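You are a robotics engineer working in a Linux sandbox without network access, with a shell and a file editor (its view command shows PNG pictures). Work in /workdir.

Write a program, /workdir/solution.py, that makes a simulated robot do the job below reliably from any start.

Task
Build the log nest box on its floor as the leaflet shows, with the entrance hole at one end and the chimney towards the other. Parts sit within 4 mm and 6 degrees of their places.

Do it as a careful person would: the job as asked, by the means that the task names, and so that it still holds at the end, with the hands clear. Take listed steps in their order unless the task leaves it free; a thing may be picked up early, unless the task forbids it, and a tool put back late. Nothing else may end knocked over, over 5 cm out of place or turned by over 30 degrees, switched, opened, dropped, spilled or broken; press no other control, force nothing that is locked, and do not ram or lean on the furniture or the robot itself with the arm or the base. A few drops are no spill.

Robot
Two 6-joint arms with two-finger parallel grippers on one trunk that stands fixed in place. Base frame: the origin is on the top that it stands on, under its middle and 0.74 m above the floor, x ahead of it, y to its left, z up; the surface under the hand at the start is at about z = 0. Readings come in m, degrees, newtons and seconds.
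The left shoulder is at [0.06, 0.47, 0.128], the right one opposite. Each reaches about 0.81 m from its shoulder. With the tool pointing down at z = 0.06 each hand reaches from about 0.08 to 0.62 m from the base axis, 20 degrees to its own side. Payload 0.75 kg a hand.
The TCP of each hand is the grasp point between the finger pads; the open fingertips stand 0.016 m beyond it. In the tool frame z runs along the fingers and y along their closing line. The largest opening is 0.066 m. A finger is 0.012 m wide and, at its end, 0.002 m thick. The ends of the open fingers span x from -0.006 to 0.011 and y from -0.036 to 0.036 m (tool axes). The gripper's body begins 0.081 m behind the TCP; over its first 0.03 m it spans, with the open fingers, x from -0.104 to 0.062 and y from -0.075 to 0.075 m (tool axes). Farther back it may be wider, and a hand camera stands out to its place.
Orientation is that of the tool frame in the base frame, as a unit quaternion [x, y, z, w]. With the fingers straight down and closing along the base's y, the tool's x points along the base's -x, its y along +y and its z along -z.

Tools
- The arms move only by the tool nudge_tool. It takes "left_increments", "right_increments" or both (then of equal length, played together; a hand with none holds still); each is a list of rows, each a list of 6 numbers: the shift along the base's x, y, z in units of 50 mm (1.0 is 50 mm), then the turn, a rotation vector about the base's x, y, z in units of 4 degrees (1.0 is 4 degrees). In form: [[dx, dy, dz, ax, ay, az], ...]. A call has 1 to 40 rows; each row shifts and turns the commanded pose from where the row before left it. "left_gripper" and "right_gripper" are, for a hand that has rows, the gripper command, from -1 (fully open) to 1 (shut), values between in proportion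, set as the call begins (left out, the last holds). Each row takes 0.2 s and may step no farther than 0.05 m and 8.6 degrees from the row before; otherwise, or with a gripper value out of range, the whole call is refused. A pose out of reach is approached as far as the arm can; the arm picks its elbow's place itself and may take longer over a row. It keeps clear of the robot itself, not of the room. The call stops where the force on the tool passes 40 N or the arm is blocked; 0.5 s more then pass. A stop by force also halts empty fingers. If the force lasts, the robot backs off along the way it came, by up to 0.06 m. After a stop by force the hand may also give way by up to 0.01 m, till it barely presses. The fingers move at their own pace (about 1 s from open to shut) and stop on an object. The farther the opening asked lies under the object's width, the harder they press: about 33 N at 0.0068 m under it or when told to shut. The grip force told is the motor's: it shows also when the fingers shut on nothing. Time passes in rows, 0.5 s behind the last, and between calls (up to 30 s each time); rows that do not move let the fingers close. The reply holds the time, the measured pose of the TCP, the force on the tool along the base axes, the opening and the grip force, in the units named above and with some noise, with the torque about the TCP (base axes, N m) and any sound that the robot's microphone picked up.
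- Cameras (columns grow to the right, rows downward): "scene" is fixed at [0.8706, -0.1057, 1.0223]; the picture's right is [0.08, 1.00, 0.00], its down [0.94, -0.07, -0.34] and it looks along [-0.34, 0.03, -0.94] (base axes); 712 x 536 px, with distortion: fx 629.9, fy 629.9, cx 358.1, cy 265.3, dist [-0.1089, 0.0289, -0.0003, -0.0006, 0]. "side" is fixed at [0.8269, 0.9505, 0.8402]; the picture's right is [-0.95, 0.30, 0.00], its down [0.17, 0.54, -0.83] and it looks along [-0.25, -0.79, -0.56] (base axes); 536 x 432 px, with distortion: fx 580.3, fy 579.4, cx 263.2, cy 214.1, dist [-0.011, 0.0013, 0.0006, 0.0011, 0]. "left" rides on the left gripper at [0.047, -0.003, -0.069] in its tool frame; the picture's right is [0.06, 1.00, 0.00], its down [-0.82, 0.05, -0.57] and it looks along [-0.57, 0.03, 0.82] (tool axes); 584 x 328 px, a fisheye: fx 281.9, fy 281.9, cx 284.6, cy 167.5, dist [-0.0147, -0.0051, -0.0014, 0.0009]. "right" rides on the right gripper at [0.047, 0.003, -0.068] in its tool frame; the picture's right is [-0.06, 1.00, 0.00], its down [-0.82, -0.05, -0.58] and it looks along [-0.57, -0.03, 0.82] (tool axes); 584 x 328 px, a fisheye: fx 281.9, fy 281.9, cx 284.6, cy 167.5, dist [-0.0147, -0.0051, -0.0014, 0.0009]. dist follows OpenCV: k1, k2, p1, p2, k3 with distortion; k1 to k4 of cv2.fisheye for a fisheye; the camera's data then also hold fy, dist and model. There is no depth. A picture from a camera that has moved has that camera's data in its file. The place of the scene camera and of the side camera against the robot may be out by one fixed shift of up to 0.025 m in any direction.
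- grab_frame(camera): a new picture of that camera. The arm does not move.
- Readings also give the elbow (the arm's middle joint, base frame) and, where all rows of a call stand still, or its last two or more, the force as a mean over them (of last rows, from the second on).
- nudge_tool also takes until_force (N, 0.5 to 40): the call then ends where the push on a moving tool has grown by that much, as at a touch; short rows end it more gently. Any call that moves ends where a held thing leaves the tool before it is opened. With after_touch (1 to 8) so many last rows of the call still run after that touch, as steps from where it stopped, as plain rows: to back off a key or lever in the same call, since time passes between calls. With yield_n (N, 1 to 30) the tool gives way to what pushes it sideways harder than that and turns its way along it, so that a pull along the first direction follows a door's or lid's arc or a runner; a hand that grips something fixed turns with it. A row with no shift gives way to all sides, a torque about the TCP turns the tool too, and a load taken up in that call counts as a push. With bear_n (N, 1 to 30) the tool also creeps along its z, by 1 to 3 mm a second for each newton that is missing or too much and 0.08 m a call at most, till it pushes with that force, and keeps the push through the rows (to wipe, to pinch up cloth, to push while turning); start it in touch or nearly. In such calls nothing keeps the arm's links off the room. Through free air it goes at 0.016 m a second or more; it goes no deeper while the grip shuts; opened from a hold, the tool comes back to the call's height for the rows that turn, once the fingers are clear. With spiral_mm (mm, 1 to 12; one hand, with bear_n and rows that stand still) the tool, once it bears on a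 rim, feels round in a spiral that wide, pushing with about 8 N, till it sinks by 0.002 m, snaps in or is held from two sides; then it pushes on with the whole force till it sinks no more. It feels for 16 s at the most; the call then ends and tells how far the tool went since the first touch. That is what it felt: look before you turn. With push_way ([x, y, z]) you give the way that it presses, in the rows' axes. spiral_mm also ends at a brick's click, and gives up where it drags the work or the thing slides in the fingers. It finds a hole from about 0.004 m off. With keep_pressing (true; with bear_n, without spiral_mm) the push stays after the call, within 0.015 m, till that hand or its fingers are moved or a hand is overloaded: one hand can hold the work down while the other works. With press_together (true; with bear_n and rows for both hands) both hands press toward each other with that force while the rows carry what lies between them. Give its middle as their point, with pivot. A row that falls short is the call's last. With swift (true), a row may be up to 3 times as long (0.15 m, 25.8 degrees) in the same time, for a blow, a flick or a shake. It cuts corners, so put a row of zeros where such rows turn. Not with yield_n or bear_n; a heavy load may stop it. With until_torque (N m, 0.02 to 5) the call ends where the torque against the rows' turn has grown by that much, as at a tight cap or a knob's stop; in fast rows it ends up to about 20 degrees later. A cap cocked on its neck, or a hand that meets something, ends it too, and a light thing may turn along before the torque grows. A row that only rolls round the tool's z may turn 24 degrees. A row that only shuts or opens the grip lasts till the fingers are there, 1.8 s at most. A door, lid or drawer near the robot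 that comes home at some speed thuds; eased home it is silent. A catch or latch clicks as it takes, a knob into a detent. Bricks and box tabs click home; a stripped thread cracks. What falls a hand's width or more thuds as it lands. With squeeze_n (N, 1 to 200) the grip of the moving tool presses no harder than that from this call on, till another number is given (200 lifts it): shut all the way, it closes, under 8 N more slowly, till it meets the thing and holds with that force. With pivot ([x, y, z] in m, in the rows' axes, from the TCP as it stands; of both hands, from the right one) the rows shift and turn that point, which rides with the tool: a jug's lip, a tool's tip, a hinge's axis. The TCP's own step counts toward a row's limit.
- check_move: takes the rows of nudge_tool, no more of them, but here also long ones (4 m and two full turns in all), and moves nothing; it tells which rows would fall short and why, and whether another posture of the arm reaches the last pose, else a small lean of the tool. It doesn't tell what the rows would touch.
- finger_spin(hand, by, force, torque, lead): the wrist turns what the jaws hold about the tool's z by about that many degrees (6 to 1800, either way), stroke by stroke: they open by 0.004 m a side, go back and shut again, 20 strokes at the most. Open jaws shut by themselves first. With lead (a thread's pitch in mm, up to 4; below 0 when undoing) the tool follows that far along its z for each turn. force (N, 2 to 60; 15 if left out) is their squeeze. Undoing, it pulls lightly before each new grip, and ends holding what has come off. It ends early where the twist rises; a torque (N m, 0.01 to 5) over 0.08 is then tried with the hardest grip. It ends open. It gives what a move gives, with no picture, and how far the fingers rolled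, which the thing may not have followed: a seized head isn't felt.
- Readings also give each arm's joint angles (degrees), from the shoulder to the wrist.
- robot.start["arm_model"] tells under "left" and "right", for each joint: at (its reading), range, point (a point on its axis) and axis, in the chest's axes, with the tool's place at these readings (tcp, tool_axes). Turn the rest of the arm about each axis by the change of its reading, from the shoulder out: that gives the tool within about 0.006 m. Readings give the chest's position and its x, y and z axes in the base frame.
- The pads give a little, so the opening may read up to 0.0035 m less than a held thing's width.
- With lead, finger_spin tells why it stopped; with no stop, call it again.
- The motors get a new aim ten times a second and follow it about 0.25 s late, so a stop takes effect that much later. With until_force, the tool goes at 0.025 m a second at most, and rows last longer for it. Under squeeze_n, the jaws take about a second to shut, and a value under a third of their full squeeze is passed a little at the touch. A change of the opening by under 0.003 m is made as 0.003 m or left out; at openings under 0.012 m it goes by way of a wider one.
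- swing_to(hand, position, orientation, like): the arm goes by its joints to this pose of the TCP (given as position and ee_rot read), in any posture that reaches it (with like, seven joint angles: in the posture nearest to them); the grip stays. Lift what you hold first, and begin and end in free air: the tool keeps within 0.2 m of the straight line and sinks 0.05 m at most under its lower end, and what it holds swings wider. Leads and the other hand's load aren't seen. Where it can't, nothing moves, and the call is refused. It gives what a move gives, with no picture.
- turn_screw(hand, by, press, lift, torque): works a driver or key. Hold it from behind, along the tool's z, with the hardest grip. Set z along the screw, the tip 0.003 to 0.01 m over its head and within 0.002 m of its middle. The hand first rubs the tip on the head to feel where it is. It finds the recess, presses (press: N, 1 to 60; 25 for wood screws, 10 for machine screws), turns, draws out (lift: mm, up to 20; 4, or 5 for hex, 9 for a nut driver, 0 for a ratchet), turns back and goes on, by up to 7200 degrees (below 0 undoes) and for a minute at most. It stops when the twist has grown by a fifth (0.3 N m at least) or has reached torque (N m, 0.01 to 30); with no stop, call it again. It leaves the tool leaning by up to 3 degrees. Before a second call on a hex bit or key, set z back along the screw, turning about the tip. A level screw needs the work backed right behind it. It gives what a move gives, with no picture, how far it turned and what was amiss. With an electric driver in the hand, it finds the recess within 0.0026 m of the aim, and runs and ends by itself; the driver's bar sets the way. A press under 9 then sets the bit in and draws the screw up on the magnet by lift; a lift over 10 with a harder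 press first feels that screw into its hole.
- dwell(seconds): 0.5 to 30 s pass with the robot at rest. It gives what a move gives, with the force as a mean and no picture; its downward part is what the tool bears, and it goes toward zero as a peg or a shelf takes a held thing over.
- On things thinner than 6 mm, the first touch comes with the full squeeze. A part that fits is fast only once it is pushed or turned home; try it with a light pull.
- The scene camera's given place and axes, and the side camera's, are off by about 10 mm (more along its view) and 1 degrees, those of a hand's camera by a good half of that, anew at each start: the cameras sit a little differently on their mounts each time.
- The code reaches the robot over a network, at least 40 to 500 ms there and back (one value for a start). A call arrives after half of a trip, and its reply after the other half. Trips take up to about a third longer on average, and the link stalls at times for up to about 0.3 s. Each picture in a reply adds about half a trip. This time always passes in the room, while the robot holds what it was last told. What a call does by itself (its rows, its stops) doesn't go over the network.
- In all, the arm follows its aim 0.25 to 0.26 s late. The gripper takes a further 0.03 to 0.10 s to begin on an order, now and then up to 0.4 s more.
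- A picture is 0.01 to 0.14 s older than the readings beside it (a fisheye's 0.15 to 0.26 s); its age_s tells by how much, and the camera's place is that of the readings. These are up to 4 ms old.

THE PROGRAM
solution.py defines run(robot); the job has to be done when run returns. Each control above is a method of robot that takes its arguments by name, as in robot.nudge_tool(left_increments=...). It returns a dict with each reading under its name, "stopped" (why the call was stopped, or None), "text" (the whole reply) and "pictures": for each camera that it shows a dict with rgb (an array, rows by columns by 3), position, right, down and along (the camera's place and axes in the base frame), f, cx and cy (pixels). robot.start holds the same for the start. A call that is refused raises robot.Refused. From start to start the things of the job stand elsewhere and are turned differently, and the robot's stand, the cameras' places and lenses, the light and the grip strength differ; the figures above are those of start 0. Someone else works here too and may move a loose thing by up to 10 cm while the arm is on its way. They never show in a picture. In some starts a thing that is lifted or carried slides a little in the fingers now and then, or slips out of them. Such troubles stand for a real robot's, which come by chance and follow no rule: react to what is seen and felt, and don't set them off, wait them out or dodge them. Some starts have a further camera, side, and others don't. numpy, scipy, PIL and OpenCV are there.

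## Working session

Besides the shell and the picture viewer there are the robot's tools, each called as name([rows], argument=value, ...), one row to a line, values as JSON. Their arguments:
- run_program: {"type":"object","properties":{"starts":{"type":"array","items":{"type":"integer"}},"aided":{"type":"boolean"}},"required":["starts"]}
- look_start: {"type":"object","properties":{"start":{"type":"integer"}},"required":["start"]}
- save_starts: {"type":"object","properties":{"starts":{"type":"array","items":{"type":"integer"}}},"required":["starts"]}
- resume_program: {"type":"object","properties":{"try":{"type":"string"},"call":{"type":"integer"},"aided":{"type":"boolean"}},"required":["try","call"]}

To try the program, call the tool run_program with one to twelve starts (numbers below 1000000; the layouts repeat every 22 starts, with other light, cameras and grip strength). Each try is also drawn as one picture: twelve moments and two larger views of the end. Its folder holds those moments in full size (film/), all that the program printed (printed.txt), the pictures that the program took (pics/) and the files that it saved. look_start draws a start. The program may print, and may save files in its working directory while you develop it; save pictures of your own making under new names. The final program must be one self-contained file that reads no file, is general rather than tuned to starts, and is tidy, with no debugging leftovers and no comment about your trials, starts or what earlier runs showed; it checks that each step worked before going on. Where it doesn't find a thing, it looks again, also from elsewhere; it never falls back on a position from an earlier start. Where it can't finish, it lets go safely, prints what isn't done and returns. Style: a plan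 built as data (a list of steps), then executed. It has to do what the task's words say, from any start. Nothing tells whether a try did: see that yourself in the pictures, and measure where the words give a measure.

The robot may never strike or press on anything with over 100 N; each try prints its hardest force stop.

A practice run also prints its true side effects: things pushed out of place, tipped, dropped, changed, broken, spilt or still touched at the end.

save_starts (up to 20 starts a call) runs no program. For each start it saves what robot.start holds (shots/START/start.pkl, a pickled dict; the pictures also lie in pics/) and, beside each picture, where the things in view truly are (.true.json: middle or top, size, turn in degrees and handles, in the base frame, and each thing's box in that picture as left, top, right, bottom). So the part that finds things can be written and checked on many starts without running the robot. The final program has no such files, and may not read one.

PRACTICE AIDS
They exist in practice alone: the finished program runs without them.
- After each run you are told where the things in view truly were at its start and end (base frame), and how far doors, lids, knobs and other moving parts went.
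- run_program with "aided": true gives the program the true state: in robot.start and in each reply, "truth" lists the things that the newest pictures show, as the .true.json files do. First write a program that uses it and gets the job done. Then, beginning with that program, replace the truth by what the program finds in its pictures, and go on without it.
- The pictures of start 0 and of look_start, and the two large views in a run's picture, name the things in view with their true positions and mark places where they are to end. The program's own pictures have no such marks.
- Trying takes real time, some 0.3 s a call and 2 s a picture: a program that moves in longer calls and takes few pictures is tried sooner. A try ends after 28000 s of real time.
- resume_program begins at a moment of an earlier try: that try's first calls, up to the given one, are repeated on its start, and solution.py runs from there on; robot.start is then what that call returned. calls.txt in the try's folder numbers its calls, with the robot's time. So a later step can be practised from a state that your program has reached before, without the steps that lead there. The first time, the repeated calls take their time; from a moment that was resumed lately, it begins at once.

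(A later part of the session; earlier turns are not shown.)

```bash
cd /workdir; cat src/d_finding.py
```

```text
# ---------------------------------------------------------------- finding things in a picture

BOARD_TOP = 12 * MM
FEET = {"log": 0.8 * MM, "ridge pole": 0.4 * MM}
CELL = 3 * MM
AREA = np.stack(np.meshgrid(np.arange(0.06, 0.86, CELL), np.arange(-0.8, 0.8, CELL), indexing="ij"), -1)

# The ways in which each kind of thing can lie.
UPRIGHT, TIPPED = np.eye(4), turn("x", 90)
RESTS = {kind: [UPRIGHT] for kind in ("board", "leaflet", "floor", "roof")}
RESTS.update({kind: [UPRIGHT, TIPPED] for kind in ("log", "plain gable", "entrance gable", "ridge pole", "chimney")})
ROLLS = {"log": [UPRIGHT, TIPPED], "ridge pole": [UPRIGHT, TIPPED], "chimney": [UPRIGHT, TIPPED, turn("y", 90)]}
FIXTURES = "board", "leaflet", "floor"


def white_balance(rgb):
    """The gains that give the board, seen round the red parts, its usual colour."""
    rgb = cv2.blur(rgb.astype(np.float32), (3, 3))
    red = cv2.morphologyEx(np.uint8(rgb[..., 0] > 1.75 * rgb[..., 1] + 8), cv2.MORPH_OPEN, np.ones((4, 4)))
    away = cv2.distanceTransform(1 - red, cv2.DIST_L2, 3)
    around = rgb[(away > 6) & (away < 16)]
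    around = around[(around[:, 0] > 1.08 * around[:, 1]) & (around[:, 0] < 1.6 * around[:, 1])]
    return BOARD_RGB / np.median(around, axis=0) if len(around) > 200 else np.ones(3)


def levelled(T):
    """The pose after the least turn that sets one of its axes upright."""
    axis = T[:3, np.abs(T[2, :3]).argmax()]
    return moved(T, [0, 0, 0, *np.cross(axis, (0, 0, np.sign(axis[2])))])


def lay(thing, board):
    """Lowers a thing on to the board or the table. Tells whether it is sure to lie level there."""
    corners = apply(thing.T, thing.shape.corners)
    on_board = np.zeros(9, bool)
    if board is not None:
        local = apply(inverse(board.T), np.vstack([corners, thing.middle]))
        on_board = (np.abs(local[:, :2]) < board.shape.high[:2]).all(1)
    thing.T = shift(z=BOARD_TOP * on_board[-1] + FEET.get(thing.kind, 0) - corners[:, 2].min()) @ thing.T
    level = on_board.all() or not on_board.any() or thing.kind in ("floor", "leaflet")
    thing.doubt = spread((10, 10, 0.3), (0.15, 0.15, 5)) if level else spread((10, 10, 3), (2, 2, 5))
    return level


def probes(kind, rest):
    """Groups of points on a lying thing that show one colour, and groups beside it that lack its main colour."""
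    thing = Thing(kind, rest)
    corners = apply(rest, thing.shape.corners)
    low, high = corners.min(0), corners.max(0)
    xs, ys = (np.linspace(a + 4 * MM, b - 4 * MM, int(np.clip((b - a) / (6 * MM), 3, 25)) | 1) for a, b in zip(low[:2], high[:2]))
    eye = np.array([0, 0, 100.0])
    rays = unit(np.array([(x, y, 0) for x in xs for y in ys]) - eye)
    depth, colours, owner = cast([thing], eye, rays)
    points = (eye + rays * depth[:, None] + (0, 0, BOARD_TOP * (kind not in ("board", "leaflet")) - low[2]))[owner == 0]
    colours = colours[owner == 0]
    groups = [(colour, True, points[(colours == colour) & ((points[:, 0] > 0) == half)])
              for colour in set(colours) if colour < ANY for half in (False, True)]
    for outward in np.vstack([np.eye(3)[:2], -np.eye(3)[:2]]):
        rim = points[points @ outward > (points @ outward).max() - MM]
        groups.append((np.bincount(colours[colours < ANY]).argmax(), False, rim + outward * (12 * MM + (high - low).max() / 60)))
    most = 18 if (high - low).max() < 0.3 else 90
    return [(colour, shows, np.random.default_rng(0).permutation(group)[:most if shows else most // 3])
            for colour, shows, group in groups if len(group)]


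def sightings(view, known, kind, rest, board):
    """Poses at which the colours that the known things leave unexplained suit this kind of thing, best first."""
    *_, colour, owner = view.render(known, (0, 0), view.size, 2)
    taken = cv2.resize(np.float32((owner >= 0) & (colour != BOARD) | np.isin(colour, (FINGER, HIDDEN))), tuple(view.size))
    groups, margin, maps = probes(kind, rest), int(0.55 / CELL), {}

    def seen_from_above(colour, level):
        if (colour, level) not in maps:
            pixels = view.pixels(np.dstack([AREA, np.full(AREA.shape[:2], level * 6 * MM)]))
            free = (1 - sample(taken, pixels)) * view.holds(pixels)
            maps[colour, level] = np.pad(free * sample(view.map(colour), pixels) + (1 - free) * 0.2, margin, constant_values=0.2)
        return maps[colour, level]

    score, yaw = np.zeros((2, *AREA.shape[:2]), np.float32)
    for degrees in range(-30, 31, 3) if kind == "leaflet" else range(-180, 180, 5):
        product = 1.0
        for colour, shows, points in groups:
            cells = np.round(apply(turn("z", degrees), points) / (CELL, CELL, 6 * MM)).astype(int) + (margin, margin, 0)
            mean = sum(seen_from_above(colour, k)[i:i + len(score), j:j + score.shape[1]] for i, j, k in cells) / len(cells)
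            product *= mean if shows else 1 - 0.7 * mean
        yaw[product > score] = degrees
        score = np.maximum(score, product)
    score **= 1 / (len(groups) - 4)
    if board is not None:
        outside = (np.abs((AREA - board.T[:2, 3]) @ board.T[:2, :2]) - board.shape.high[:2]).max(2)
        score *= np.clip(1.2 - outside / 0.3, 0, 1)
    while score.max() > 0.15:
        i, j = np.unravel_index(score.argmax(), score.shape)
        yield shift(*AREA[i, j]) @ turn("z", yaw[i, j]) @ rest
        score[max(i - 6, 0):i + 7, max(j - 6, 0):j + 7] = 0


def suitability(rgb, colours):
    return np.where(colours == ANY, 0.35, likeness(rgb, colours, 0.3))


def preference(views, known, thing, rival=None):
    """From -1 to 1: how much better the pictures suit a thing than a rival, or nothing, where the two would look different."""
    values = [np.zeros(20)]
    for view in views:
        box = view.pixels(np.vstack([apply(each.T, each.shape.corners) for each in (thing, rival) if each]))
        low, high = np.maximum(box.min(0), 0), np.minimum(box.max(0), view.size)
        if (high - low > 2).all():
            stride = max(1.5, np.sqrt(np.prod(high - low) / 4000))
            (pixels, _, own, _), (_, _, other, _) = (view.render(known + [each] * bool(each), low, high, stride) for each in (thing, rival))
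            differ = (own != other) & (own != HIDDEN) & (other != HIDDEN)
            rgb = sample(view.image, pixels)[differ]
            values.append(suitability(rgb, own[differ]) - suitability(rgb, other[differ]))
    return np.concatenate(values).mean()


def patches(shape):
    """Points spread over a body's skin, the way that each faces, and its colour."""
    size = shape.high - shape.low
    counts = np.maximum(2, np.round(size / np.sqrt(size @ np.roll(size, 1) / 110))).astype(int)
    grid = [low + extent * (np.arange(count) + 0.5) / count for low, extent, count in zip(shape.low, size, counts)]
    found = []
    for normal in np.vstack([np.eye(3), -np.eye(3)]):
        rays = unit(np.array(list(itertools.product(*([0] if n else line for n, line in zip(normal, grid))))) - 100 * normal)
        near, way, colour = shape.cast(100 * normal, rays)
        found += [(100 * normal + ray * far, normal, tint) for ray, far, tint in zip(rays[near], way, colour) if far < np.inf and tint < ANY]
    return map(np.array, zip(*found))


def novelty(view, known, colours):
    """On a coarse grid: how much better each pixel suits these colours than the known things, and how far off those are."""
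    pixels, depth, expected, _ = view.render(known, (0, 0), view.size, 2)
    rgb, open_to_view = sample(view.image, pixels), (expected != HIDDEN) & (expected != FINGER)
    gains = np.zeros((ANY, *depth.shape), np.float32)
    for colour in colours:
        gains[colour] = cv2.GaussianBlur((likeness(rgb, colour, 0.3) - suitability(rgb, expected)) * open_to_view, (0, 0), 0.8)
    return gains, np.minimum(depth, 9)


def blots(view, gain, depth, size):
    """Points in the room behind the blots of a gain that are no wider than that size."""
    _, labels, boxes, _ = cv2.connectedComponentsWithStats(np.uint8(cv2.erode(gain, np.ones((2, 2))) > 0.3))
    rows, columns = np.nonzero((labels > 0) & (boxes[labels, 2:4].max(2) * 2 * depth / view.focal[0] < 1.5 * size))
    if not len(rows):
        return []
    return list(view.T[:3, 3] + view.rays(2 * np.column_stack([columns, rows])) * (depth[rows, columns, None] - 25 * MM))


def relief(things):
    """The height of what lies in each cell of the area."""
    eye = np.array([0.4, 0, 100])
    rays = unit(np.insert(AREA, 2, 0, 2).reshape(-1, 3) - eye)
    return (eye[2] + rays[:, 2] * cast(things, eye, rays)[0]).reshape(AREA.shape[:2])


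def tumble(views, known, kind, near, reach):
    """The pose in which a fallen thing, resting on whatever lies there, best explains what the known things don't."""
    shape, random = SHAPES[kind], np.random.default_rng(0)
    points, normals, colours = patches(shape)
    maps, main = [novelty(view, known, set(colours)) for view in views], np.bincount(colours).argmax()
    seeds = [seed for view, (gains, depth) in zip(views, maps) for seed in blots(view, gains[main], depth, np.linalg.norm(shape.high - shape.low))
             if (np.abs(seed - near)[:2] < reach).all()]
    if not seeds:
        return None
    ground, centre = relief(known), points.mean(0)

    def ranking(R, at):
        """Drops the poses on to the relief, and ranks them by the colours seen and by how firmly they rest."""
        levers, facing = (np.float32(vectors @ R.transpose(0, 2, 1)) for vectors in (points - centre, normals))
        i, j = np.clip((levers[..., :2] + at[:, None, :2] - AREA[0, 0]) / CELL + 0.5, 0, np.array(ground.shape) - 1).astype(int).T
        gaps = levers[..., 2] - ground[i.T, j.T]
        at[:, 2] = -gaps.min(1)
        wobble = np.max([np.where(sign * levers[..., k] > 0, gaps, 1).min(1) for k in (0, 1) for sign in (1, -1)], axis=0) + at[:, 2]
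        score, skin = -wobble / (70 * MM), levers + np.float32(at[:, None])
        for view, (gains, depth) in zip(views, maps):
            towards = np.float32(view.T[:3, 3]) - skin
            far = np.linalg.norm(towards, axis=2)
            u, v = np.clip(view.pixels(skin) / 2 + 0.5, 0, np.array(depth.shape[::-1]) - 1).astype(int).T
            shown = np.maximum(0, (facing * towards).sum(2) / far) * (far < depth[v.T, u.T] + 8 * MM)
            score += (shown * gains[colours, v.T, u.T]).sum(1) * 4 / (len(points) * len(views))
        return np.argsort(-score)

    count = 10000
    tilts = Rotation.from_rotvec(random.normal(size=(count, 3)) * random.choice([0, 10, 25, 45], (count, 1)) * DEG)
    yaws = Rotation.from_rotvec(random.uniform(-np.pi, np.pi, (count, 1)) * (0, 0, 1))
    R = (yaws * tilts).as_matrix() @ random.choice(RESTS[kind], count)[:, :3, :3]
    at = random.choice(seeds, count) - (R @ (random.choice(points[colours == main], count) - centre)[..., None])[..., 0]
    for scale in 14, 10, 7, 4, 2:
        best = np.repeat(ranking(R, at)[:60], 40)
        steps = random.normal(size=(len(best), 6)) * scale * np.repeat([MM, DEG], 3) * random.uniform(size=(len(best), 1))
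        R, at = Rotation.from_rotvec(steps[:, 3:]).as_matrix() @ R[best], at[best] + steps[:, :3]
    best = ranking(R, at)[0]
    return Thing(kind, pose(at[best] - R[best] @ centre, R[best]), spread(5, 5))


def refine(views, known, thing, board):
    """Fits a thing that lies roughly so to the pictures. Tells what share of its outline they bear out."""
    lay(thing, board)
    degrees = 0.7 / np.linalg.norm(thing.shape.high - thing.shape.low)
    search(views, known + [thing], thing, spread((6, 6, 0.01), (0.01, 0.01, degrees)), 1200)
    lay(thing, board)
    return fit(views, known + [thing], [Tie(thing, thing.T, thing.doubt)], (3, 2, 2), [thing])[thing].share


def fallen(views, known, kind, board, near, reach):
    """The ways in which a fallen thing may lie, each with the share of its outline that the pictures bear out."""
    rough = tumble(views, known, kind, near, reach)
    for roll in ROLLS.get(kind, [UPRIGHT]) + [turn("x", 45), turn("x", -45)] * (kind in ROLLS) if rough else []:
        thing, flat = replace(rough, T=rough.T @ roll), Thing(kind, levelled(rough.T @ roll))
        if lay(flat, board) and abs(flat.middle[2] - thing.middle[2]) < 4 * MM and distance(flat.T, thing.T)[1] < 6:
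            yield refine(views[-1:], known, flat, board), flat
        else:
            yield 0.85 * fit(views, known + [thing], [Tie(thing, thing.T, spread(3, 4))], (5, 3, 2, 2), [thing])[thing].share, thing


def likeliest(views, known, tried, count=1, least=0.35):
    """Up to count of the tried things that outline and colours bear out best, and that overlap no others."""
    tried = [(share, preference(views, known, thing), thing) for share, thing in tried if share > least]
    found = []
    for _, colouring, thing in sorted(tried, key=lambda entry: -entry[0] * entry[1]):
        core = apply(thing.T, 0.7 * thing.shape.skin) + 0.3 * thing.middle - 0.3 * thing.T[:3, 3]
        depth = min((other.shape.clearance(apply(inverse(other.T), core), MM) for other in known + found if other.kind != "board"), default=0)
        if len(found) < count and depth > -2 * MM and colouring > (0 if thing.kind in FIXTURES else 0.2):
            thing.T = thing.T @ turn("x", 180 * (thing.kind in ROLLS and thing.T[2, 2] < 0))
            found.append(thing)
    return found


def find(view, known, kind, count, board, any_way_up=True, least=0.35):
    """Up to count things of a kind that the picture shows besides the known ones."""
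    tried = list(fallen([view], known, kind, board, board.middle, (0.32, 0.62))) if any_way_up and board and kind not in FIXTURES else []
    for rest in RESTS[kind][:1 + any_way_up]:
        own = []
        for T in sightings(view, known, kind, rest, board):
            if len(own) == count + 4:
                break
            if all(np.linalg.norm((other.T - T)[:2, 3]) > 30 * MM for share, other in own if share > 0.5):
                thing = Thing(kind, T)
                own.append((refine([view], known, thing, board), thing))
        tried += own
    return likeliest([view], known, tried, count, least)
```

```bash
cd /workdir; cat src/e_arm.py
```

```text
# ---------------------------------------------------------------- an arm: where it truly is, and how to get it elsewhere

class Trouble(Exception):
    """Something did not go as meant."""


PINCH = np.array([2.9, 0, 10]) * MM
FULL_WIDTH = 66 * MM
SHOULDER, WRIST = np.eye(6, dtype=bool)[1], np.arange(6) > 2

# How much each way of missing a pose matters.
TAKING = np.repeat([1.0 * MM, 1.2 * DEG], 3)
SEATING = np.array([0.5 * MM, 0.5 * MM, 0.5 * MM, 1.0 * DEG, 1.0 * DEG, 0.4 * DEG])
RUBBING = SEATING * (1, 1, 1, 3, 3, 1)

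# For each joint: how far it sags for each unit of weight on it, how far friction holds it back without and for each
# unit of weight, how all that drifts with the posture, and how it scatters from move to move.
SAG, PLAY, BINDING, DRIFT, SCATTER = np.array([
    (0, 0.15, 0.17, 0.86, 0.4, 0), (0.3, 0.05, 0.92, 0.07, 0.05, 0.28), (0, 0.1, -0.12, 0, 0, 0),
    (0.06, 0.1, 0.1, 0.05, 0.05, 0.06), (0.07, 0.13, 0.12, 0.17, 0.19, 0.18)]) * DEG

# What separates the true pose from the readings: the joints' zeros, their give under the arm's weight,
# the places of the base and of the tool, and a rest that holds only near the present posture.
ZEROS, GIVE, BASE, TOOL, REST = (slice(n, n + 6) for n in range(0, 30, 6))
ERRORS = np.repeat([2.2 * DEG, 2.2 * DEG, 0.3 * DEG, 0.6 * DEG, 20 * MM, 0.7 * DEG, MM, 0.5 * DEG, 1.2 * MM, 0.3 * DEG], 3)


def tool_pose(x, y, z, yaw=0, lean=0):
    return shift(x, y, z) @ turn("z", yaw) @ turn("y", 180 - lean)


def weight(q):
    """What each joint bears of the arm's own weight."""
    (s, s3, s4), (c, c3, c4) = (f([q[1] + q[2], q[3], q[4]]) for f in (np.sin, np.cos))
    elbow = 3.7 * s + 0.8 * (s * c4 + c * c3 * s4)
    return np.array([0, 6 * np.sin(q[1]) + elbow, elbow, -0.8 * s * s3 * s4, 0.8 * (c * s4 + s * c3 * c4), 0])


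class Arm:
    def __init__(self, robot, side):
        self.robot, self.side = robot, side
        start = robot.start
        model, chest = start["arm_model"][side], np.array(start["chest position"])
        points = np.vstack([np.array(model["point"])[[1, 3, 5]], model["tcp"]]) + chest
        self.shoulder, self.lengths = points[0], np.linalg.norm(np.diff(points, axis=0), axis=1)
        self.q = self.inverse_kinematics(pose(points[3], np.transpose(model["tool_axes"])))
        self.signs = np.sign((self.jacobian(self.q, chest)[3:].T * np.delete(model["axis"], 2, 0)).sum(1))
        self.zeros = self.q - self.signs * np.delete(model["at"], 2) * DEG
        limits = np.sort(self.zeros + self.signs * np.delete(model["range"], 2, 0).T * DEG, axis=0)
        self.low, self.high = limits[0] + 3 * DEG, limits[1] - 3 * DEG
        self.low[[1, 2, 4]] = -25 * DEG, 17 * DEG, 12 * DEG
        self.width = start[f"{side}_width"]
        self.mount = self.read_mount = inverse(self.read_pose(start)) @ camera_pose(start["pictures"][side])
        self.error, self.doubt = np.zeros(len(ERRORS)), np.diag(ERRORS ** 2)
        # Each joint sags from its aim and stops short of it by its play. The aim itself is known only by reckoning.
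        self.aim = self.inverse_kinematics(shift(z=8 * MM) @ levelled(self.read_pose(start)))
        self.drag = np.array([np.zeros(6), SAG, PLAY])
        self.drag_doubt = np.diag(np.concatenate([[2 * MM] * 3, [0.25 * DEG] * 3, DRIFT, 0.15 * SAG, DRIFT + 0.1 * PLAY]) ** 2)
        self.idle = np.zeros(6, bool)
        self.load = self.grip = self.thickness = None

    def read_pose(self, reading):
        return pose(reading[f"{self.side}_position"], Rotation.from_quat(reading[f"{self.side}_ee_rot"]).as_matrix())

    def frames(self, q):
        frame, frames = pose(self.shoulder), []
        for axis, angle, length in zip("zyyzyz", q / DEG, (0, 0, self.lengths[0], self.lengths[1], 0, self.lengths[2])):
            frame = frame @ shift(z=length) @ turn(axis, angle)
            frames.append(frame)
        return frames

    def inverse_kinematics(self, T):
        upper, fore, tool = self.lengths
        wrist = T[:3, 3] - tool * T[:3, 2] - self.shoulder
        span = np.linalg.norm(wrist)
        if not 0.1 < span < upper + fore:
            return None
        waist, slope = np.arctan2(wrist[1], wrist[0]), np.arctan2(np.hypot(*wrist[:2]), wrist[2])
        first = slope - np.arccos((upper ** 2 + span ** 2 - fore ** 2) / (2 * upper * span))
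        second = slope + np.arccos((fore ** 2 + span ** 2 - upper ** 2) / (2 * fore * span))
        M = turn("y", -second / DEG) @ turn("z", -waist / DEG) @ T
        return np.array([waist, first, second - first, np.arctan2(M[1, 2], M[0, 2]),
                         np.arccos(np.clip(M[2, 2], -1, 1)), np.arctan2(M[2, 1], -M[2, 0])])

    def jacobian(self, q, point):
        frames = self.frames(q)
        axes = np.array([frame[:3, k] for frame, k in zip(frames, (2, 1, 1, 2, 1, 2))])
        return np.hstack([np.cross(axes, point - np.array(frames)[:, :3, 3]), axes]).T

    @staticmethod
    def bend(q, error):
        """How far the joints truly stand from their readings."""
        return error[ZEROS] + error[GIVE] * (weight(q) - (0, 6, 3, 0, 0, 0))

    def tool(self, q=None, error=None):
        """Where the tool truly is at these readings."""
        q, error = self.q if q is None else q, self.error if error is None else error
        chain = self.frames(q + self.bend(q, error))[-1]
        return moved(moved(np.eye(4), error[BASE]) @ chain @ moved(np.eye(4), error[TOOL]), error[REST])

    def joints_for(self, T):
        """The readings at which the tool truly has this pose, or None if it is out of reach."""
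        base, tool = (inverse(moved(np.eye(4), self.error[part])) for part in (BASE, TOOL))
        true = self.inverse_kinematics(base @ moved(T, -self.error[REST]) @ tool)
        if true is None:
            return None
        return true - self.bend(true - self.bend(true, self.error), self.error)

    def posture(self, T):
        q = self.joints_for(T)
        if q is None:
            raise Trouble(f"the {self.side} arm cannot reach that far")
        return q

    def overhang(self, q):
        """How far the wrist stands out from the waist's axis."""
        return self.lengths[:2] @ np.sin([q[1], q[1] + q[2]])

    def strain(self, q):
        """How awkward a posture is; infinite beyond the joints' limits."""
        if q is None or (q < self.low).any() or (q > self.high).any() or self.overhang(q) < 0.1:
            return np.inf
        spare = np.minimum(np.minimum(q - self.low, self.high - q) / DEG, 26)
        return 0.25 * ((30 / (spare + 4) - 1) ** 2).sum() + 0.05 * (q[3] ** 2 + q[5] ** 2)

    def body(self, q=None, width=None):
        """The fingers, the palm and the two links."""
        q = self.q if q is None else q
        base, frames = moved(np.eye(4), self.error[BASE]), self.frames(q + self.bend(q, self.error))
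        links = [Thing("upper arm", base @ frames[1]), Thing("forearm", base @ frames[2])]
        return gripper(self.tool(q), self.width if width is None else width) + links

    def raised(self, q, height):
        """The posture in which shoulder and wrist have lifted the fingertips straight up by that height."""
        goal, step = shift(z=height) @ self.frames(q)[-1] @ pose(PINCH), np.zeros(6)
        for _ in range(2 * bool(height)):
            tip = self.frames(q + step)[-1] @ pose(PINCH)
            J = self.jacobian(q + step, tip[:3, 3]) * (SHOULDER | WRIST) / TAKING[:, None]
            step = np.linalg.solve(J.T @ J + 200 * np.eye(6), J.T @ (gap(goal, tip) / TAKING + J @ step))
        return np.clip(q + step, np.minimum(q, self.low), np.maximum(q, self.high))

    def lifted(self, q, level):
        """The posture in which the shoulder, and after it the elbow, have lifted the tool towards that level."""
        for joint, least in (1, -22 * DEG), (2, 30 * DEG):
            step = np.eye(6)[joint] * DEG
            while self.tool(q)[2, 3] < level and q[joint] > least and self.overhang(q - step) > 0.14:
                q = q - step
        return q

    def withdrawn(self, height):
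        """The posture in which the open fingers have left what was between them."""
        back = self.joints_for(self.tool() @ shift(z=-height))
        return back if abs(self.tool()[2, 1]) > 0.3 and back is not None else self.raised(self.q, height)

    def has_lost_load(self):
        return self.load is not None and self.width < 0.6 * self.thickness

    # -- learning from the hand's camera

    def camera(self):
        """The camera's expected pose, and how that depends on the errors."""
        T = self.tool() @ self.mount
        steps = np.eye(len(ERRORS)) * 1e-5
        return T, np.array([gap(self.tool(error=self.error + step) @ self.mount, T) for step in steps]).T / 1e-5

    def camera_doubt(self):
        H = self.camera()[1]
        return H @ self.doubt @ H.T

    def learn(self, seen, doubt_left):
        """Takes in where a fit has put the camera."""
        for _ in range(3):
            T, H = self.camera()
            before = H @ self.doubt @ H.T
            gain = self.doubt @ H.T @ np.linalg.inv(before)
            self.error = self.error + gain @ gap(seen, T)
        left = np.linalg.inv(np.linalg.inv(doubt_left + spread(0.2, 0.05)) + 1e-3 * np.linalg.inv(before))
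        self.doubt = self.doubt - gain @ (before - left) @ gain.T

    def forget(self, share, upset=0):
        """Lets that share of what is known about the rest lapse, and allows for an upset of so many times its size."""
        keep = np.ones(len(ERRORS))
        keep[REST] = 1 - share
        self.error = self.error * keep
        self.doubt = self.doubt * np.outer(keep, keep) + np.diag((1 - keep ** 2) * ERRORS ** 2)
        self.doubt[REST, REST] += np.diag((upset * ERRORS[REST]) ** 2)

    def note(self, T, q):
        """Takes in a new reading of the tool's pose together with the joint angles, which are rounded differently."""
        chain = self.frames(q)[-1]
        J = self.jacobian(q, chain[:3, 3]) * 0.05 * DEG
        q = q + 0.05 * DEG * J.T @ np.linalg.solve(J @ J.T + spread(0.1, 0.06), gap(T, chain))
        self.forget(1 - np.exp(-np.linalg.norm(q - self.q) / (60 * DEG) - 0.01))
        self.q = q
        if self.load:
            self.load.T = self.tool() @ self.grip

    # -- moving

    def send(self, rows, **options):
        reply = self.robot.nudge_tool(**{f"{self.side}_increments": np.round(rows, 6).tolist()}, **options)
        self.note(self.read_pose(reply), self.zeros + self.signs * np.delete(reply[f"{self.side}_joint angles"], 2) * DEG)
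        self.width = reply[f"{self.side}_width"]
        if reply["stopped"]:
            self.break_off(f"was stopped: {reply['stopped']}")

    def break_off(self, why):
        self.aim, self.idle = self.q, np.zeros(6, bool)
        self.drag_doubt[:6, :6] += spread(3, 0.5)
        raise Trouble(f"the {self.side} arm {why}")

    def rows_to(self, aim, pace):
        """Rows that take the joints to a new aim, easing in and out."""
        for count in itertools.count(2):
            speed = np.minimum(1, np.minimum(np.arange(count) + 0.6, count - 0.6 - np.arange(count)) / 2.5)
            path = [self.frames(self.aim + share * (aim - self.aim))[-1] for share in np.cumsum([0, *speed]) / speed.sum()]
            steps = np.array([gap(after, before) for before, after in zip(path, path[1:])])
            if (np.linalg.norm(steps.reshape(-1, 2, 3), axis=2) < pace * np.array([45 * MM, 8.2 * DEG])).all():
                self.aim = aim
                return list(steps / np.repeat([50 * MM, 4 * DEG], 3))

    def move(self, *goals, pace=1.0, touching=False, bearing=False, opening=None):
        """Takes the readings through these postures, allowing for sag and play. Idle joints rest in the middle of their play."""
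        options = {} if opening is None else {f"{self.side}_gripper": 1 - 2 * opening / FULL_WIDTH}
        start, way, rows = self.q, np.zeros(6), []
        for before, goal in zip((start,) + goals, goals):
            way = np.where(np.abs(goal - before) > 0.02 * DEG, np.sign(goal - before), way)
            way[SHOULDER & bearing] = 1
            sag, play = self.sag_and_play(goal)
            rows += self.rows_to(np.where(self.idle & (way == 0), self.aim, goal - sag + way * play), pace) + [np.zeros(6)]
        self.idle = way == 0
        for first in range(0, len(rows), 40):
            self.send(rows[first:first + 40], **options)
        if np.abs(self.q - goals[-1]).max() > 8 * DEG:
            self.break_off("did not get where it was sent")
        if not touching:
            self.learn_drag(goals[-1], way, min(1, np.linalg.norm(goals[-1] - start) / (40 * DEG)))

    def sag_and_play(self, q):
        return self.drag[0] + self.drag[1] * weight(q), np.maximum(0, self.drag[2] + BINDING * np.abs(weight(q)))

    def learn_drag(self, goal, way, change):
        """Corrects the aim, the sag and the play by how far the joints that moved or slipped have missed their goal."""
        self.drag_doubt[6:, 6:] += np.diag(np.outer([0.2 + change, 0, 0.1 + 0.4 * change], DRIFT).ravel() ** 2)
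        miss = self.q - goal
        slip = 0.5 * np.sign(miss) * (way == 0) * ~WRIST * (np.abs(miss) > 0.15 * DEG)
        moving = way + slip != 0
        T = self.frames(self.aim)[-1]
        from_pose = np.linalg.inv(self.jacobian(self.aim, T[:3, 3])) @ block_diag(np.eye(3), T[:3, :3])
        H = np.hstack([from_pose, np.eye(6), np.diag(weight(goal)), -np.diag(way + slip)])[moving]
        scatter = np.diag(((1 + 0.5 * change + 2 * np.abs(slip)) * SCATTER)[moving] ** 2)
        gain = self.drag_doubt @ H.T @ np.linalg.inv(H @ self.drag_doubt @ H.T + scatter)
        step = (gain @ np.clip(miss + slip * self.sag_and_play(goal)[1], -DEG, DEG)[moving]).reshape(4, 6)
        self.aim, self.drag = self.aim + from_pose @ step[0], self.drag + step[1:]
        self.drag_doubt = self.drag_doubt - gain @ H @ self.drag_doubt

    def set_opening(self, opening, **options):
        self.send([np.zeros(6)], **{f"{self.side}_gripper": 1 - 2 * opening / FULL_WIDTH}, **options)

    def fewest_moves(self, T, point, tolerance, choices=((0, 0), (1, 0), (0, 1), (1, 1))):
        """A posture near enough to a pose, at a point, that leaves the waist and the elbow as they stand if it can."""
        exact = self.posture(T)
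        J = self.jacobian(exact + self.bend(exact, self.error), point - self.error[BASE][:3]) / tolerance[:, None]
        scatter = (np.linalg.norm(J, axis=0) * SCATTER) ** 2
        options = []
        for waist, elbow in choices:
            free = np.array([waist, 1, elbow, 1, 1, 1], bool)
            off = (self.q - exact) * ~free
            off[free] = -np.linalg.lstsq(J[:, free], J @ off, rcond=None)[0]
            options.append((((J @ off) ** 2).sum() + scatter @ free, np.where(free, exact + off, self.q)))
        return min(options, key=lambda option: option[0])[1]

    def poise(self, T, point, tolerance, height):
        """Brings the tool to that height, from where shoulder and wrist can lower it to a pose. Tells how far it had to go."""
        start = self.tool()
        for _ in range(4):
            above = self.raised(self.fewest_moves(T, point, tolerance), height)
            if (np.abs(above - self.q) < np.array([0.01, 0.35, 0.01, 0.7, 0.7, 1]) * DEG).all():
                break
            self.move(np.where(SHOULDER & (np.abs(above - self.q) < 0.35 * DEG), self.q, above), pace=0.4)
        return distance(self.tool(), start)[0]

    def descend(self, T, point, tolerance, pace, bearing=False):
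        """Trims the wrist, and then lowers the tool straight to a pose."""
        goal = self.fewest_moves(T, point, tolerance, [(0, 0)])
        height = apply(self.tool() - self.tool(goal), PINCH)[2]
        trimmed = [] if bearing or height < 4 * MM else [self.raised(goal, height - MM)]
        self.move(*trimmed, goal, pace=pace, touching=True, bearing=bearing)
```

```bash
cd /workdir; cat src/g_routes.py; cat dev/debug.py; cat dev/f.sh
```

```text
# ---------------------------------------------------------------- choosing grasps and routes

@dataclass(eq=False)
class Grasp:
    """The tool's pose in the frame of the thing that it holds, before and after the pads have squared that thing."""
    T: np.ndarray
    squared: np.ndarray
    thickness: float
    cost: float


LENS = np.array([(47, 0, -69)]) * MM
LEANS, CROSSES, SIDES = range(-60, 61, 10), (0, -12, 12, -24, 24), (turn("x", 90), turn("x", -90))


def grasps(kind, spots, thickness, crosses=(0,), leans=LEANS, frames=(UPRIGHT,)):
    """Grasps at these spots (mm along, mm up) that lean along the thing or across it, and leave the camera its view."""
    made = []
    for frame, (along, up), about, lean, cross in itertools.product(frames, spots, (0, 180), leans, crosses):
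        spot = frame @ shift(along * MM, 0, max(up, abs(cross) / 6) * MM) @ turn("z", about)
        T, squared = (spot @ turn("x", tilt) @ turn("y", 180 - lean) @ pose(-PINCH) for tilt in (cross, 0))
        sight = SHAPES[kind].clearance(apply(squared, LENS), 35 * MM) / MM
        if sight > 18:
            made.append(Grasp(T, squared if cross else T, thickness * MM, (along / 30) ** 2 + abs(cross) / 6 + (35 - sight) / 10))
    return made


def bar_grasps(kind, alongs, up, thickness):
    return (grasps(kind, [(along, up) for along in alongs], thickness, CROSSES)
            + grasps(kind, [(along, 0) for along in alongs], thickness, frames=SIDES))


def gable_grasps(kind):
    """By its faces, or between its foot and its slot if it lies flat."""
    return (grasps(kind, [(0, 53), (-24, 50), (24, 50), (-46, 34), (46, 34)], 22, CROSSES)
            + grasps(kind, [(0, 8.5)], 59.5, leans=(-10, 0, 10), frames=[shift(z=29.8 * MM) @ side for side in SIDES]))


GRASPS = {
    "log": bar_grasps("log", (0, -16, 16, -32, 32), 1.5, 22),
    "plain gable": gable_grasps("plain gable"),
    "entrance gable": gable_grasps("entrance gable"),
    "ridge pole": bar_grasps("ridge pole", (0, -12, 12, -24, 24, -36, 36), 2.5, 16),
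    "roof": grasps("roof", [(along, 82) for along in (0, -12, 12, -24, 24)], 28),
    "chimney": grasps("chimney", [(0, 0)], 25.5, leans=range(-180, 180, 10), frames=(UPRIGHT, turn("z", 90))),
}
APPROACH = 0, 15 * MM, 40 * MM


def sideways(T):
    """Whether the fingers close along the z of the frame in which the tool has this pose."""
    return abs(T[2, 1]) > 0.6


def wrist_of(T):
    return apply(T, np.array([0, 0, -0.1]))


def cheapest(options, surcharge, most=7.0, patience=150):
    """The least costly of (cost, choice) pairs, once a surcharge that is slow to work out is added."""
    best = None
    for cost, choice in sorted(options, key=lambda option: option[0])[:patience]:
        if cost >= most:
            break
        total = cost + surcharge(choice)
        if total < most:
            most, best = total, choice
    return best


class Router:
    """Works out, for one thing and the places where it may go, how the hands can get it there."""

    def __init__(self, bench, thing, places=(), without=None):
        self.bench, self.thing, self.places = bench, thing, places
        self.around = bench.lying(thing, without)
        self.grasps = GRASPS[thing.kind]
        self.known = {}

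    @staticmethod
    def strain(arm, at, T, most_tilt=66):
        """The cost of the arm's posture when it holds the thing at that pose."""
        tool = at @ T
        tilt = np.arccos(np.clip(-tool[2, 2], -1, 1)) / DEG
        if tilt > most_tilt or sideways(tool) and most_tilt < 90:
            return np.inf
        return arm.strain(arm.joints_for(tool)) + 0.5 * (tilt / 55) ** 2

    def squeeze(self, arm, at, T, opening, ample=7 * MM):
        """The surcharge for how tightly the arm passes other things on its way down to the thing at that pose."""
        key = arm, at.tobytes(), T.tobytes(), opening
            things, board = self.around + [Thing(self.thing.kind, at)], self.bench.the("board")
            q, room = arm.posture(at @ T), 1.0
            for height in APPROACH:
                if room < 0.22:
                    break
                body = arm.body(arm.raised(q, height), opening)
                room = min(room, clearance(body[:2], [other for other in self.around if other is not board], ample) / ample,
                           clearance(body[2:], things + [TABLE], 15 * MM) / (15 * MM))
            self.known[key] = np.inf if room < 0.22 else (1 / room - 1) ** 2 + (1 - room)

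    def opening(self, arm, grasp):
        """The surcharge for taking the thing as it lies, and how wide to open for that."""
        options = [(min(grasp.thickness + spare * MM, FULL_WIDTH), cost) for spare, cost in ((24, 0), (17, 0.2), (11, 0.7))]
        return min(((cost + self.squeeze(arm, self.thing.T, grasp.T, opening), opening) for opening, cost in options
                    if self.bench.headroom(self.thing.T @ grasp.T, opening) > 0.8 * MM), default=(np.inf, None))

    def reach(self, arm, T):
        return min(self.strain(arm, place, T) for place in self.places)

    def ends(self, arm, T, thickness):
        """The surcharge for setting the thing in its place with that grasp, and the place."""
        options = [(self.strain(arm, place, T), place) for place in self.places]
        ample = (16 if self.thing.kind == "ridge pole" else 7) * MM
        options = [(cost + self.squeeze(arm, place, T, thickness + 10 * MM, ample), place) for cost, place in options if cost < np.inf]
        return min(options, key=lambda option: option[0], default=(np.inf, None))

    def caution(self, arm, grasp):
        """The surcharge for a grasp that is like one with which the arm has failed to take the thing."""
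        failed = [T for thing, other, T in self.bench.failures if thing is self.thing and other is arm]
        return sum(1.5 * np.exp(-(distance(self.thing.T @ grasp.T, T)[1] / 20) ** 2) for T in failed)

    def takes(self):
        """The arms and grasps that reach the thing as it lies, with their costs; none if something lies on it."""
        if "takes" not in self.known:
            pinned = clearance([Thing(self.thing.kind, shift(z=rise * MM) @ self.thing.T) for rise in (8, 20, 40)],
                               [other for other in self.around if other not in self.bench.built], MM) < -3 * MM
            options = [(grasp.cost + self.strain(arm, self.thing.T, grasp.T) + self.caution(arm, grasp), (arm, grasp))
                       for arm in self.bench.arms for grasp in self.grasps if not pinned]
            self.known["takes"] = [option for option in options if option[0] < np.inf]
        return self.known["takes"]

    def receivers(self, arm, at_worst=np.inf):
        """The grasps from above, with the cost of reaching the place with them."""
        if (arm, at_worst) not in self.known:
            options = [(grasp.cost + min(at_worst, self.reach(arm, grasp.T)), grasp)
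                       for grasp in self.grasps if grasp.T is grasp.squared and not sideways(grasp.T)]
            self.known[arm, at_worst] = [option for option in options if option[0] < np.inf]
        return self.known[arm, at_worst]

    def place_is_open(self):
        options = [(cost, (arm, grasp)) for arm in self.bench.arms for cost, grasp in self.receivers(arm)]
        return cheapest(options, lambda choice: self.ends(choice[0], choice[1].T, choice[1].thickness)[0], 10) is not None

    def direct(self):
        """An arm and a grasp that serve both to take the thing and to set it in its place."""
        def surcharge(choice):
            arm, grasp = choice
            cost = self.opening(arm, grasp)[0]
            return cost if cost == np.inf else cost + self.ends(arm, grasp.squared, grasp.thickness)[0] - self.reach(arm, grasp.squared)

        return cheapest([(cost + self.reach(arm, grasp.squared), (arm, grasp)) for cost, (arm, grasp) in self.takes()], surcharge, 6.5)

    def apart(self, T, thickness, grasp):
        """The surcharge for how near two hands come that hold the thing at once."""
        key = T.tobytes(), grasp
            gone = T @ shift(z=-30 * MM) if sideways(T) else shift(z=30 * MM) @ T
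            room = min(clearance(gripper(giving, min(thickness + 20 * MM, FULL_WIDTH)), gripper(taking, grasp.thickness + 24 * MM), 25 * MM)
                       for giving, taking in ((T, grasp.T), (T, shift(z=30 * MM) @ grasp.T), (gone, grasp.T)))
            self.known[key] = np.inf if room < 7 * MM else 0.6 * (25 * MM / room - 1) ** 2

    def taker(self, giver, T, thickness, most):
        """The cost and the grasp with which the other arm can take the thing over, to set it in its place or just upright."""
        arm, at_worst = self.bench.other(giver), 3 if sideways(T) else np.inf

        def surcharge(grasp):
            cost = self.apart(T, thickness, grasp)
            if cost == np.inf:
                return cost
            return cost + min(at_worst, self.ends(arm, grasp.T, grasp.thickness)[0]) - min(at_worst, self.reach(arm, grasp.T))

        facing = {grasp: cost for cost, grasp in self.receivers(arm, at_worst) if np.linalg.norm(wrist_of(grasp.T) - wrist_of(T)) > 0.11}
        grasp = cheapest(zip(facing.values(), facing), surcharge, most, 40)
        return (np.inf, None) if grasp is None else (facing[grasp] + surcharge(grasp), grasp)

    def relay(self):
        """An arm and a grasp with which to take the thing so that the other arm can take it over."""
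        def surcharge(choice):
            arm, grasp = choice
            cost = self.opening(arm, grasp)[0]
            return cost if cost == np.inf else cost + self.taker(arm, grasp.squared, grasp.thickness, 7)[0]

        options = [(cost, (arm, grasp)) for cost, (arm, grasp) in self.takes()
                   if sideways(grasp.T) or abs(wrist_of(grasp.T)[0]) > 55 * MM and self.receivers(self.bench.other(arm))]
        return cheapest(options, surcharge, 12, 40)

    def any_grasp(self):
        return cheapest(self.takes(), lambda choice: self.opening(*choice)[0], 12, 400)

    def meeting(self, giver, grasp):
        """Where in the air the giver should hold the thing for the other arm."""
        taker, held = self.bench.other(giver), inverse(giver.grip)
        between = shift(*-(apply(held, PINCH) + apply(grasp.T, PINCH)) / 2)
        options = []
        for x, y, z, yaw in itertools.product((0.33, 0.37, 0.41, 0.45), (-0.06, 0, 0.06), (0.2, 0.25, 0.29, 0.33), range(0, 360, 15)):
            at = shift(x, y, z) @ turn("z", yaw) @ between
            cost = self.strain(giver, at, held, 110)
            options.append((cost + self.strain(taker, at, grasp.T) if cost < np.inf else cost, at))

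        def surcharge(at):
            giving, taking = giver.body(giver.joints_for(at @ held)), taker.body(taker.joints_for(at @ grasp.T))
            room = min(clearance(giving + taking + [Thing(self.thing.kind, at)], self.around, 50 * MM),
                       clearance(giving[3:], taking, 50 * MM), clearance(giving, taking[3:], 50 * MM))
            return np.inf if room < 24 * MM else 2 * (1 - room / (50 * MM))

        return cheapest(options, surcharge, 10)

    def spot(self, arm, away_from=None):
        """A free spot on or beside the board where the arm can put the thing down, well within reach and with room all round."""
        board, held = self.bench.the("board"), inverse(arm.grip)
        rest = levelled(turn("z", -heading(self.thing.T)) @ pose(rotation=self.thing.T[:3, :3]))
        others = [other for other in self.around if other is not board]
        next_grasps = [(cost, hand, grasp) for hand in self.bench.arms if self.places
                       for cost, grasp in sorted(self.receivers(hand), key=lambda option: option[0])[:8]]
        options = []
        for x, y, yaw in itertools.product(np.linspace(-0.14, 0.14, 8), np.linspace(-0.56, 0.56, 33), range(0, 360, 30)):
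            thing = Thing(self.thing.kind, board.T @ shift(x, y) @ turn("z", yaw) @ rest)
            reach = np.linalg.norm(thing.T[:3, 3] - arm.shoulder)
            if reach < 0.65 and lay(thing, board) and apply(thing.T, thing.shape.corners)[:, 0].max() < board.T[0, 3] + 0.17:
                near = 0 if away_from is None else 40 * max(0, 0.2 - np.linalg.norm(thing.middle - away_from))
                options.append((self.strain(arm, thing.T, held) + 8 * abs(reach - 0.45) + near + (abs(y) > board.shape.high[1]), thing))

        def surcharge(thing):
            room = clearance([thing], others, 60 * MM)
            if room < 10 * MM:
                return np.inf
            onward = min([self.strain(hand, thing.T, grasp.T) + cost for cost, hand, grasp in next_grasps] + [3])
            return 5 * (1 - room / (60 * MM)) + self.squeeze(arm, thing.T, held, arm.thickness + 10 * MM) + onward * bool(next_grasps)

        thing = cheapest(options, surcharge, 19, len(options))
        return thing and thing.T


# ================================================================ development only
import pickle, time, traceback, os
np.set_printoptions(linewidth=220, suppress=True, precision=1)
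TRUTH = {}
class Spy:
    def __init__(s, robot):
        s.robot, s.start, s.Refused, s.n, s.tape, s.t = robot, robot.start, robot.Refused, 0, [], 0
        s.truth = robot.start.get('truth')
    def __getattr__(s, name):
        def call(**k):
            r = getattr(s.robot, name)(**k); s.n += 1; s.t = r.get('time', s.t)
            if r.get('truth'): s.truth = r['truth']
            q = {a: b for a, b in r.items() if a != 'text'}
            if q.get('pictures'): q['pictures'] = {c: {**p, 'rgb': None} for c, p in q['pictures'].items()}
            s.tape.append((name, k, q))
            if r.get('stopped'): log('STOPPED', r['stopped'], r['text'][:300])
            return r
        return call
SPY = None
def log(*a):
    with open('log.txt', 'a') as f: print('[%d %.0fs]' % (SPY.n, SPY.t), *a, file=f)
_adjust = Bench.adjust
def adjust(self, views):
    pred = {a: v.T for a, v in views.items()}; grips = {a: a.grip for a in views if a.load}; old = {t: t.T for t in self.things}
    t = time.process_time(); sup = _adjust(self, views)
    s = ''
    for a, v in views.items():
        s += ' %s %d/%d d%s' % (a.side[0], sup[v].found, sup[v].expected, six(gap(v.T @ inverse(a.mount), pred[a] @ inverse(a.mount))))
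        if a in grips: s += ' load %d/%d g%s' % (sup[a.load].found, sup[a.load].expected, six(gap(a.grip, grips[a])))
    if self.the('floor'): s += ' floor %d/%d' % (sup[self.the('floor')].found, sup[self.the('floor')].expected)
    for th in self.things:
        if sup[th].poor: s += ' POOR %s %d/%d w%.2f' % (th.kind, sup[th].found, sup[th].expected, sup[th].weakest)
        elif not self.holder(th) and distance(th.T, old[th])[0] > .003: s += ' MOVED %s %s' % (th.kind, six(gap(th.T, old[th])))
    log('look', s, '%.1fs' % (time.process_time() - t))
    os.makedirs('ov', exist_ok=True); k = len(os.listdir('ov'))
    cv2.imwrite('ov/%04d_%02d.jpg' % (SPY.n, k % 100), np.hstack([overlay(v, self.things, 1.)[::-1, ::-1] for v in views.values()]))
    return sup
Bench.adjust = adjust
_move = Arm.move
def move(self, *goals, **k):
    q0 = self.q; _move(self, *goals, **k)
    log('  move', self.side[0], len(goals), np.array2string((goals[-1] - q0) / DEG, precision=1), 'err', np.array2string((self.q - goals[-1]) / DEG, precision=2))
Arm.move = move
def traced(cls, name):
    f = getattr(cls, name, None)
    if f is None: return
    def g(self, *a, **k):
        log('>', name, *[getattr(x, 'side', None) or getattr(x, 'kind', None) or (x if isinstance(x, str) else '') for x in a]); return f(self, *a, **k)
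    setattr(cls, name, g)
for n in 'lose calibrate park peer hunt'.split(): traced(Bench, n)
_glance = Bench.glance
def glance(self, camera='scene'):
    old = {t: t.T for t in self.things}; _glance(self, camera)
    os.makedirs('ov', exist_ok=True); cv2.imwrite('ov/%04d_g.jpg' % SPY.n, overlay(self.overview, self.things, 1.))
    log('glance', camera, *['%s %s %s' % ('NEW' if t not in old else 'RELOCATED', t.kind, t.T[:3, 3] * 1e3) for t in self.things if t not in old or t.T is not old[t]], *['MISSING %s' % k for k in self.missing if self.missing[k]])
Bench.glance = glance
def report(bench, only=None):
    if not SPY.truth: return
    tr = truth_things(SPY.truth); f = bench.the('floor'); tf = [t for t in tr if t.kind == 'floor']
    if not tf: return
    F = min((tf[0].T, tf[0].T @ turn('z', 180)), key=lambda T: distance(T, f.T)[1])
    for t in tr:
        c = [x for x in bench.things if x.kind[-3:] == t.kind[-3:]]
        if not c: continue
        rel = inverse(F) @ t.T
        if np.abs(rel[:2, 3]).max() > .075: continue
        x = min(c, key=lambda x: np.linalg.norm((inverse(f.T) @ x.T - rel)[:3, 3])); e = inverse(f.T) @ x.T
        if only in (None, x): log('   truth', t.kind, rel[:3, 3] * 1e3, t.raw['tilt'], 'est err', six(min((gap(e @ turn('z', a), rel) for a in (0, 180)), key=lambda g: abs(g[5]))))
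for n in 'take set_in put_down let_go watch clear_away recover centre'.split(): traced(Builder, n)
_misfit = misfit
def misfit(thing, seat):
    m = _misfit(thing, seat)
    if thing not in BUILDER.done.values() or np.abs(m).max() > .002: log('misfit', thing.kind, m.mean(0) * 1e3, 'dz %.1f' % ((m[0, 2] - m[1, 2]) * 1e3))
    return m
_init = Builder.__init__
def init(self, robot):
    global BUILDER
    BUILDER = self; _init(self, robot)
Builder.__init__ = init
_open = Arm.set_opening
def set_opening(self, opening, **k):
    _open(self, opening, **k); log('  opening', self.side[0], '%.1f -> %.1f' % (opening * 1e3, self.width * 1e3))
Arm.set_opening = set_opening
_lower = Builder.lower
def lower(self, arm, T, *r, **k):
    if r: return _lower(self, arm, T, *r)
    offs = lambda: np.array2string(((apply(arm.load.T, JOINTS) - apply(T, JOINTS)) @ T[:3, :3] * 1e3).ravel(), precision=1)
    a = offs(); _lower(self, arm, T, **k); log('LOWER', arm.load.kind, a, '->', offs())
Builder.lower = lower
_rub = Builder.rub
def rub(self, arm, T):
    n = SPY.n; z = arm.load.T[2, 3]; r = _rub(self, arm, T); log('RUB', arm.load.kind, SPY.n - n, None if r is None else r[:2, 3] * 1e3, 'sank %.1f' % ((z - arm.load.T[2, 3]) * 1e3)); return r
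Builder.rub = rub
_carry = Builder.carry_out
def carry_out(self, step):
    log('=== STEP', step.stage, step.kind, step.place[:3, 3] * 1e3); t = time.process_time()
    try: _carry(self, step)
    except Trouble as e: log('TROUBLE', e); raise
    log('=== END', step in self.done, 'cpu %.0f' % (time.process_time() - t))
    if SPY.truth and step in self.done:
        SPY.grab_frame(camera='scene'); report(self.bench, self.done[step])
    pickle.dump((SPY.start, SPY.tape), open('tape.pkl', 'wb'))
Builder.carry_out = carry_out
_print, ERRS = print, []
def print(*a, **k):
    import sys
    e = sys.exc_info()[1]
    if e is not None and 'file' not in k and not isinstance(e, Trouble): log('EXCEPTION', ' | '.join('%s:%d' % (f.name, f.lineno) for f in traceback.extract_tb(e.__traceback__)), repr(e)); ERRS.append(1)
    if 'file' in k: return _print(*a, **k)
    if len(ERRS) > 2: raise SystemExit
    log('PRINT', *a)
    if str(a[0]).startswith(('The', 'Traceback')): _print(*a, **k)
_examine = Bench.examine
def examine(self, thing):
    T = thing.T; r = _examine(self, thing); log('examine', thing.kind, r, six(gap(thing.T, T)), 'at', thing.middle * 1e3, 'zz', thing.T[2, :3] * 10); return r
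Bench.examine = examine
_tell = Bench.tell_apart
def tell_apart(self, thing, views):
    e = dict(self.evidence); k = thing.kind; T = thing.T; _tell(self, thing, views)
    if e != self.evidence: log('evidence', k, {m: round(float(v), 2) for m, v in self.evidence.items()}, 'FLIP' * bool(k != thing.kind or distance(T, thing.T)[1] > 90))
Bench.tell_apart = tell_apart
START = int(os.getcwd().split('start')[-1]) if 'start' in os.getcwd() else 0
DICE, DROPS = np.random.default_rng(START), []
_travel = Bench.travel
def travel(self, arm, goal, opening=None, make_room=True):
    if 500000 <= START < 600000 and arm.load and len(DROPS) < 5 and DICE.random() < .2:
        way = self.way(arm, goal, opening)
        if way and self.apart(arm, goal) > .035:
            way = [arm.q] + way; k = int(np.argmax([np.abs(b - a)[[0, 2, 5]].sum() for a, b in zip(way, way[1:])]))
            arm.move(*way[1:k + 1], way[k] + DICE.uniform(.1, 1) * (way[k + 1] - way[k]))
            DROPS.append(1); log('HOOK DROP', arm.load.kind, arm.load.middle * 1e3)
            arm.set_opening(min(arm.thickness + .012, FULL_WIDTH)); arm.set_opening(0); raise Trouble('hook drop')
    return _travel(self, arm, goal, opening, make_room)
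Bench.travel = travel
_run = run
def run(robot):
    global SPY
    SPY = Spy(robot)
    try: _run(SPY); SPY.grab_frame(camera='scene'); report(BUILDER.bench)
    except SystemExit: _print('exceptions')
    except Exception: print(traceback.format_exc()[-900:]); log(traceback.format_exc())
    pickle.dump((robot.start, SPY.tape), open('tape.pkl', 'wb'))
f () 
{ 
    awk -v a=$2 -v b=$3 '{n=substr($1,2)+0; if(n>=a&&n<=b)print}' runs/$1/log.txt
}
g(){ f $@ | grep -v "  move" | cut -c1-${W:-210}; }
```

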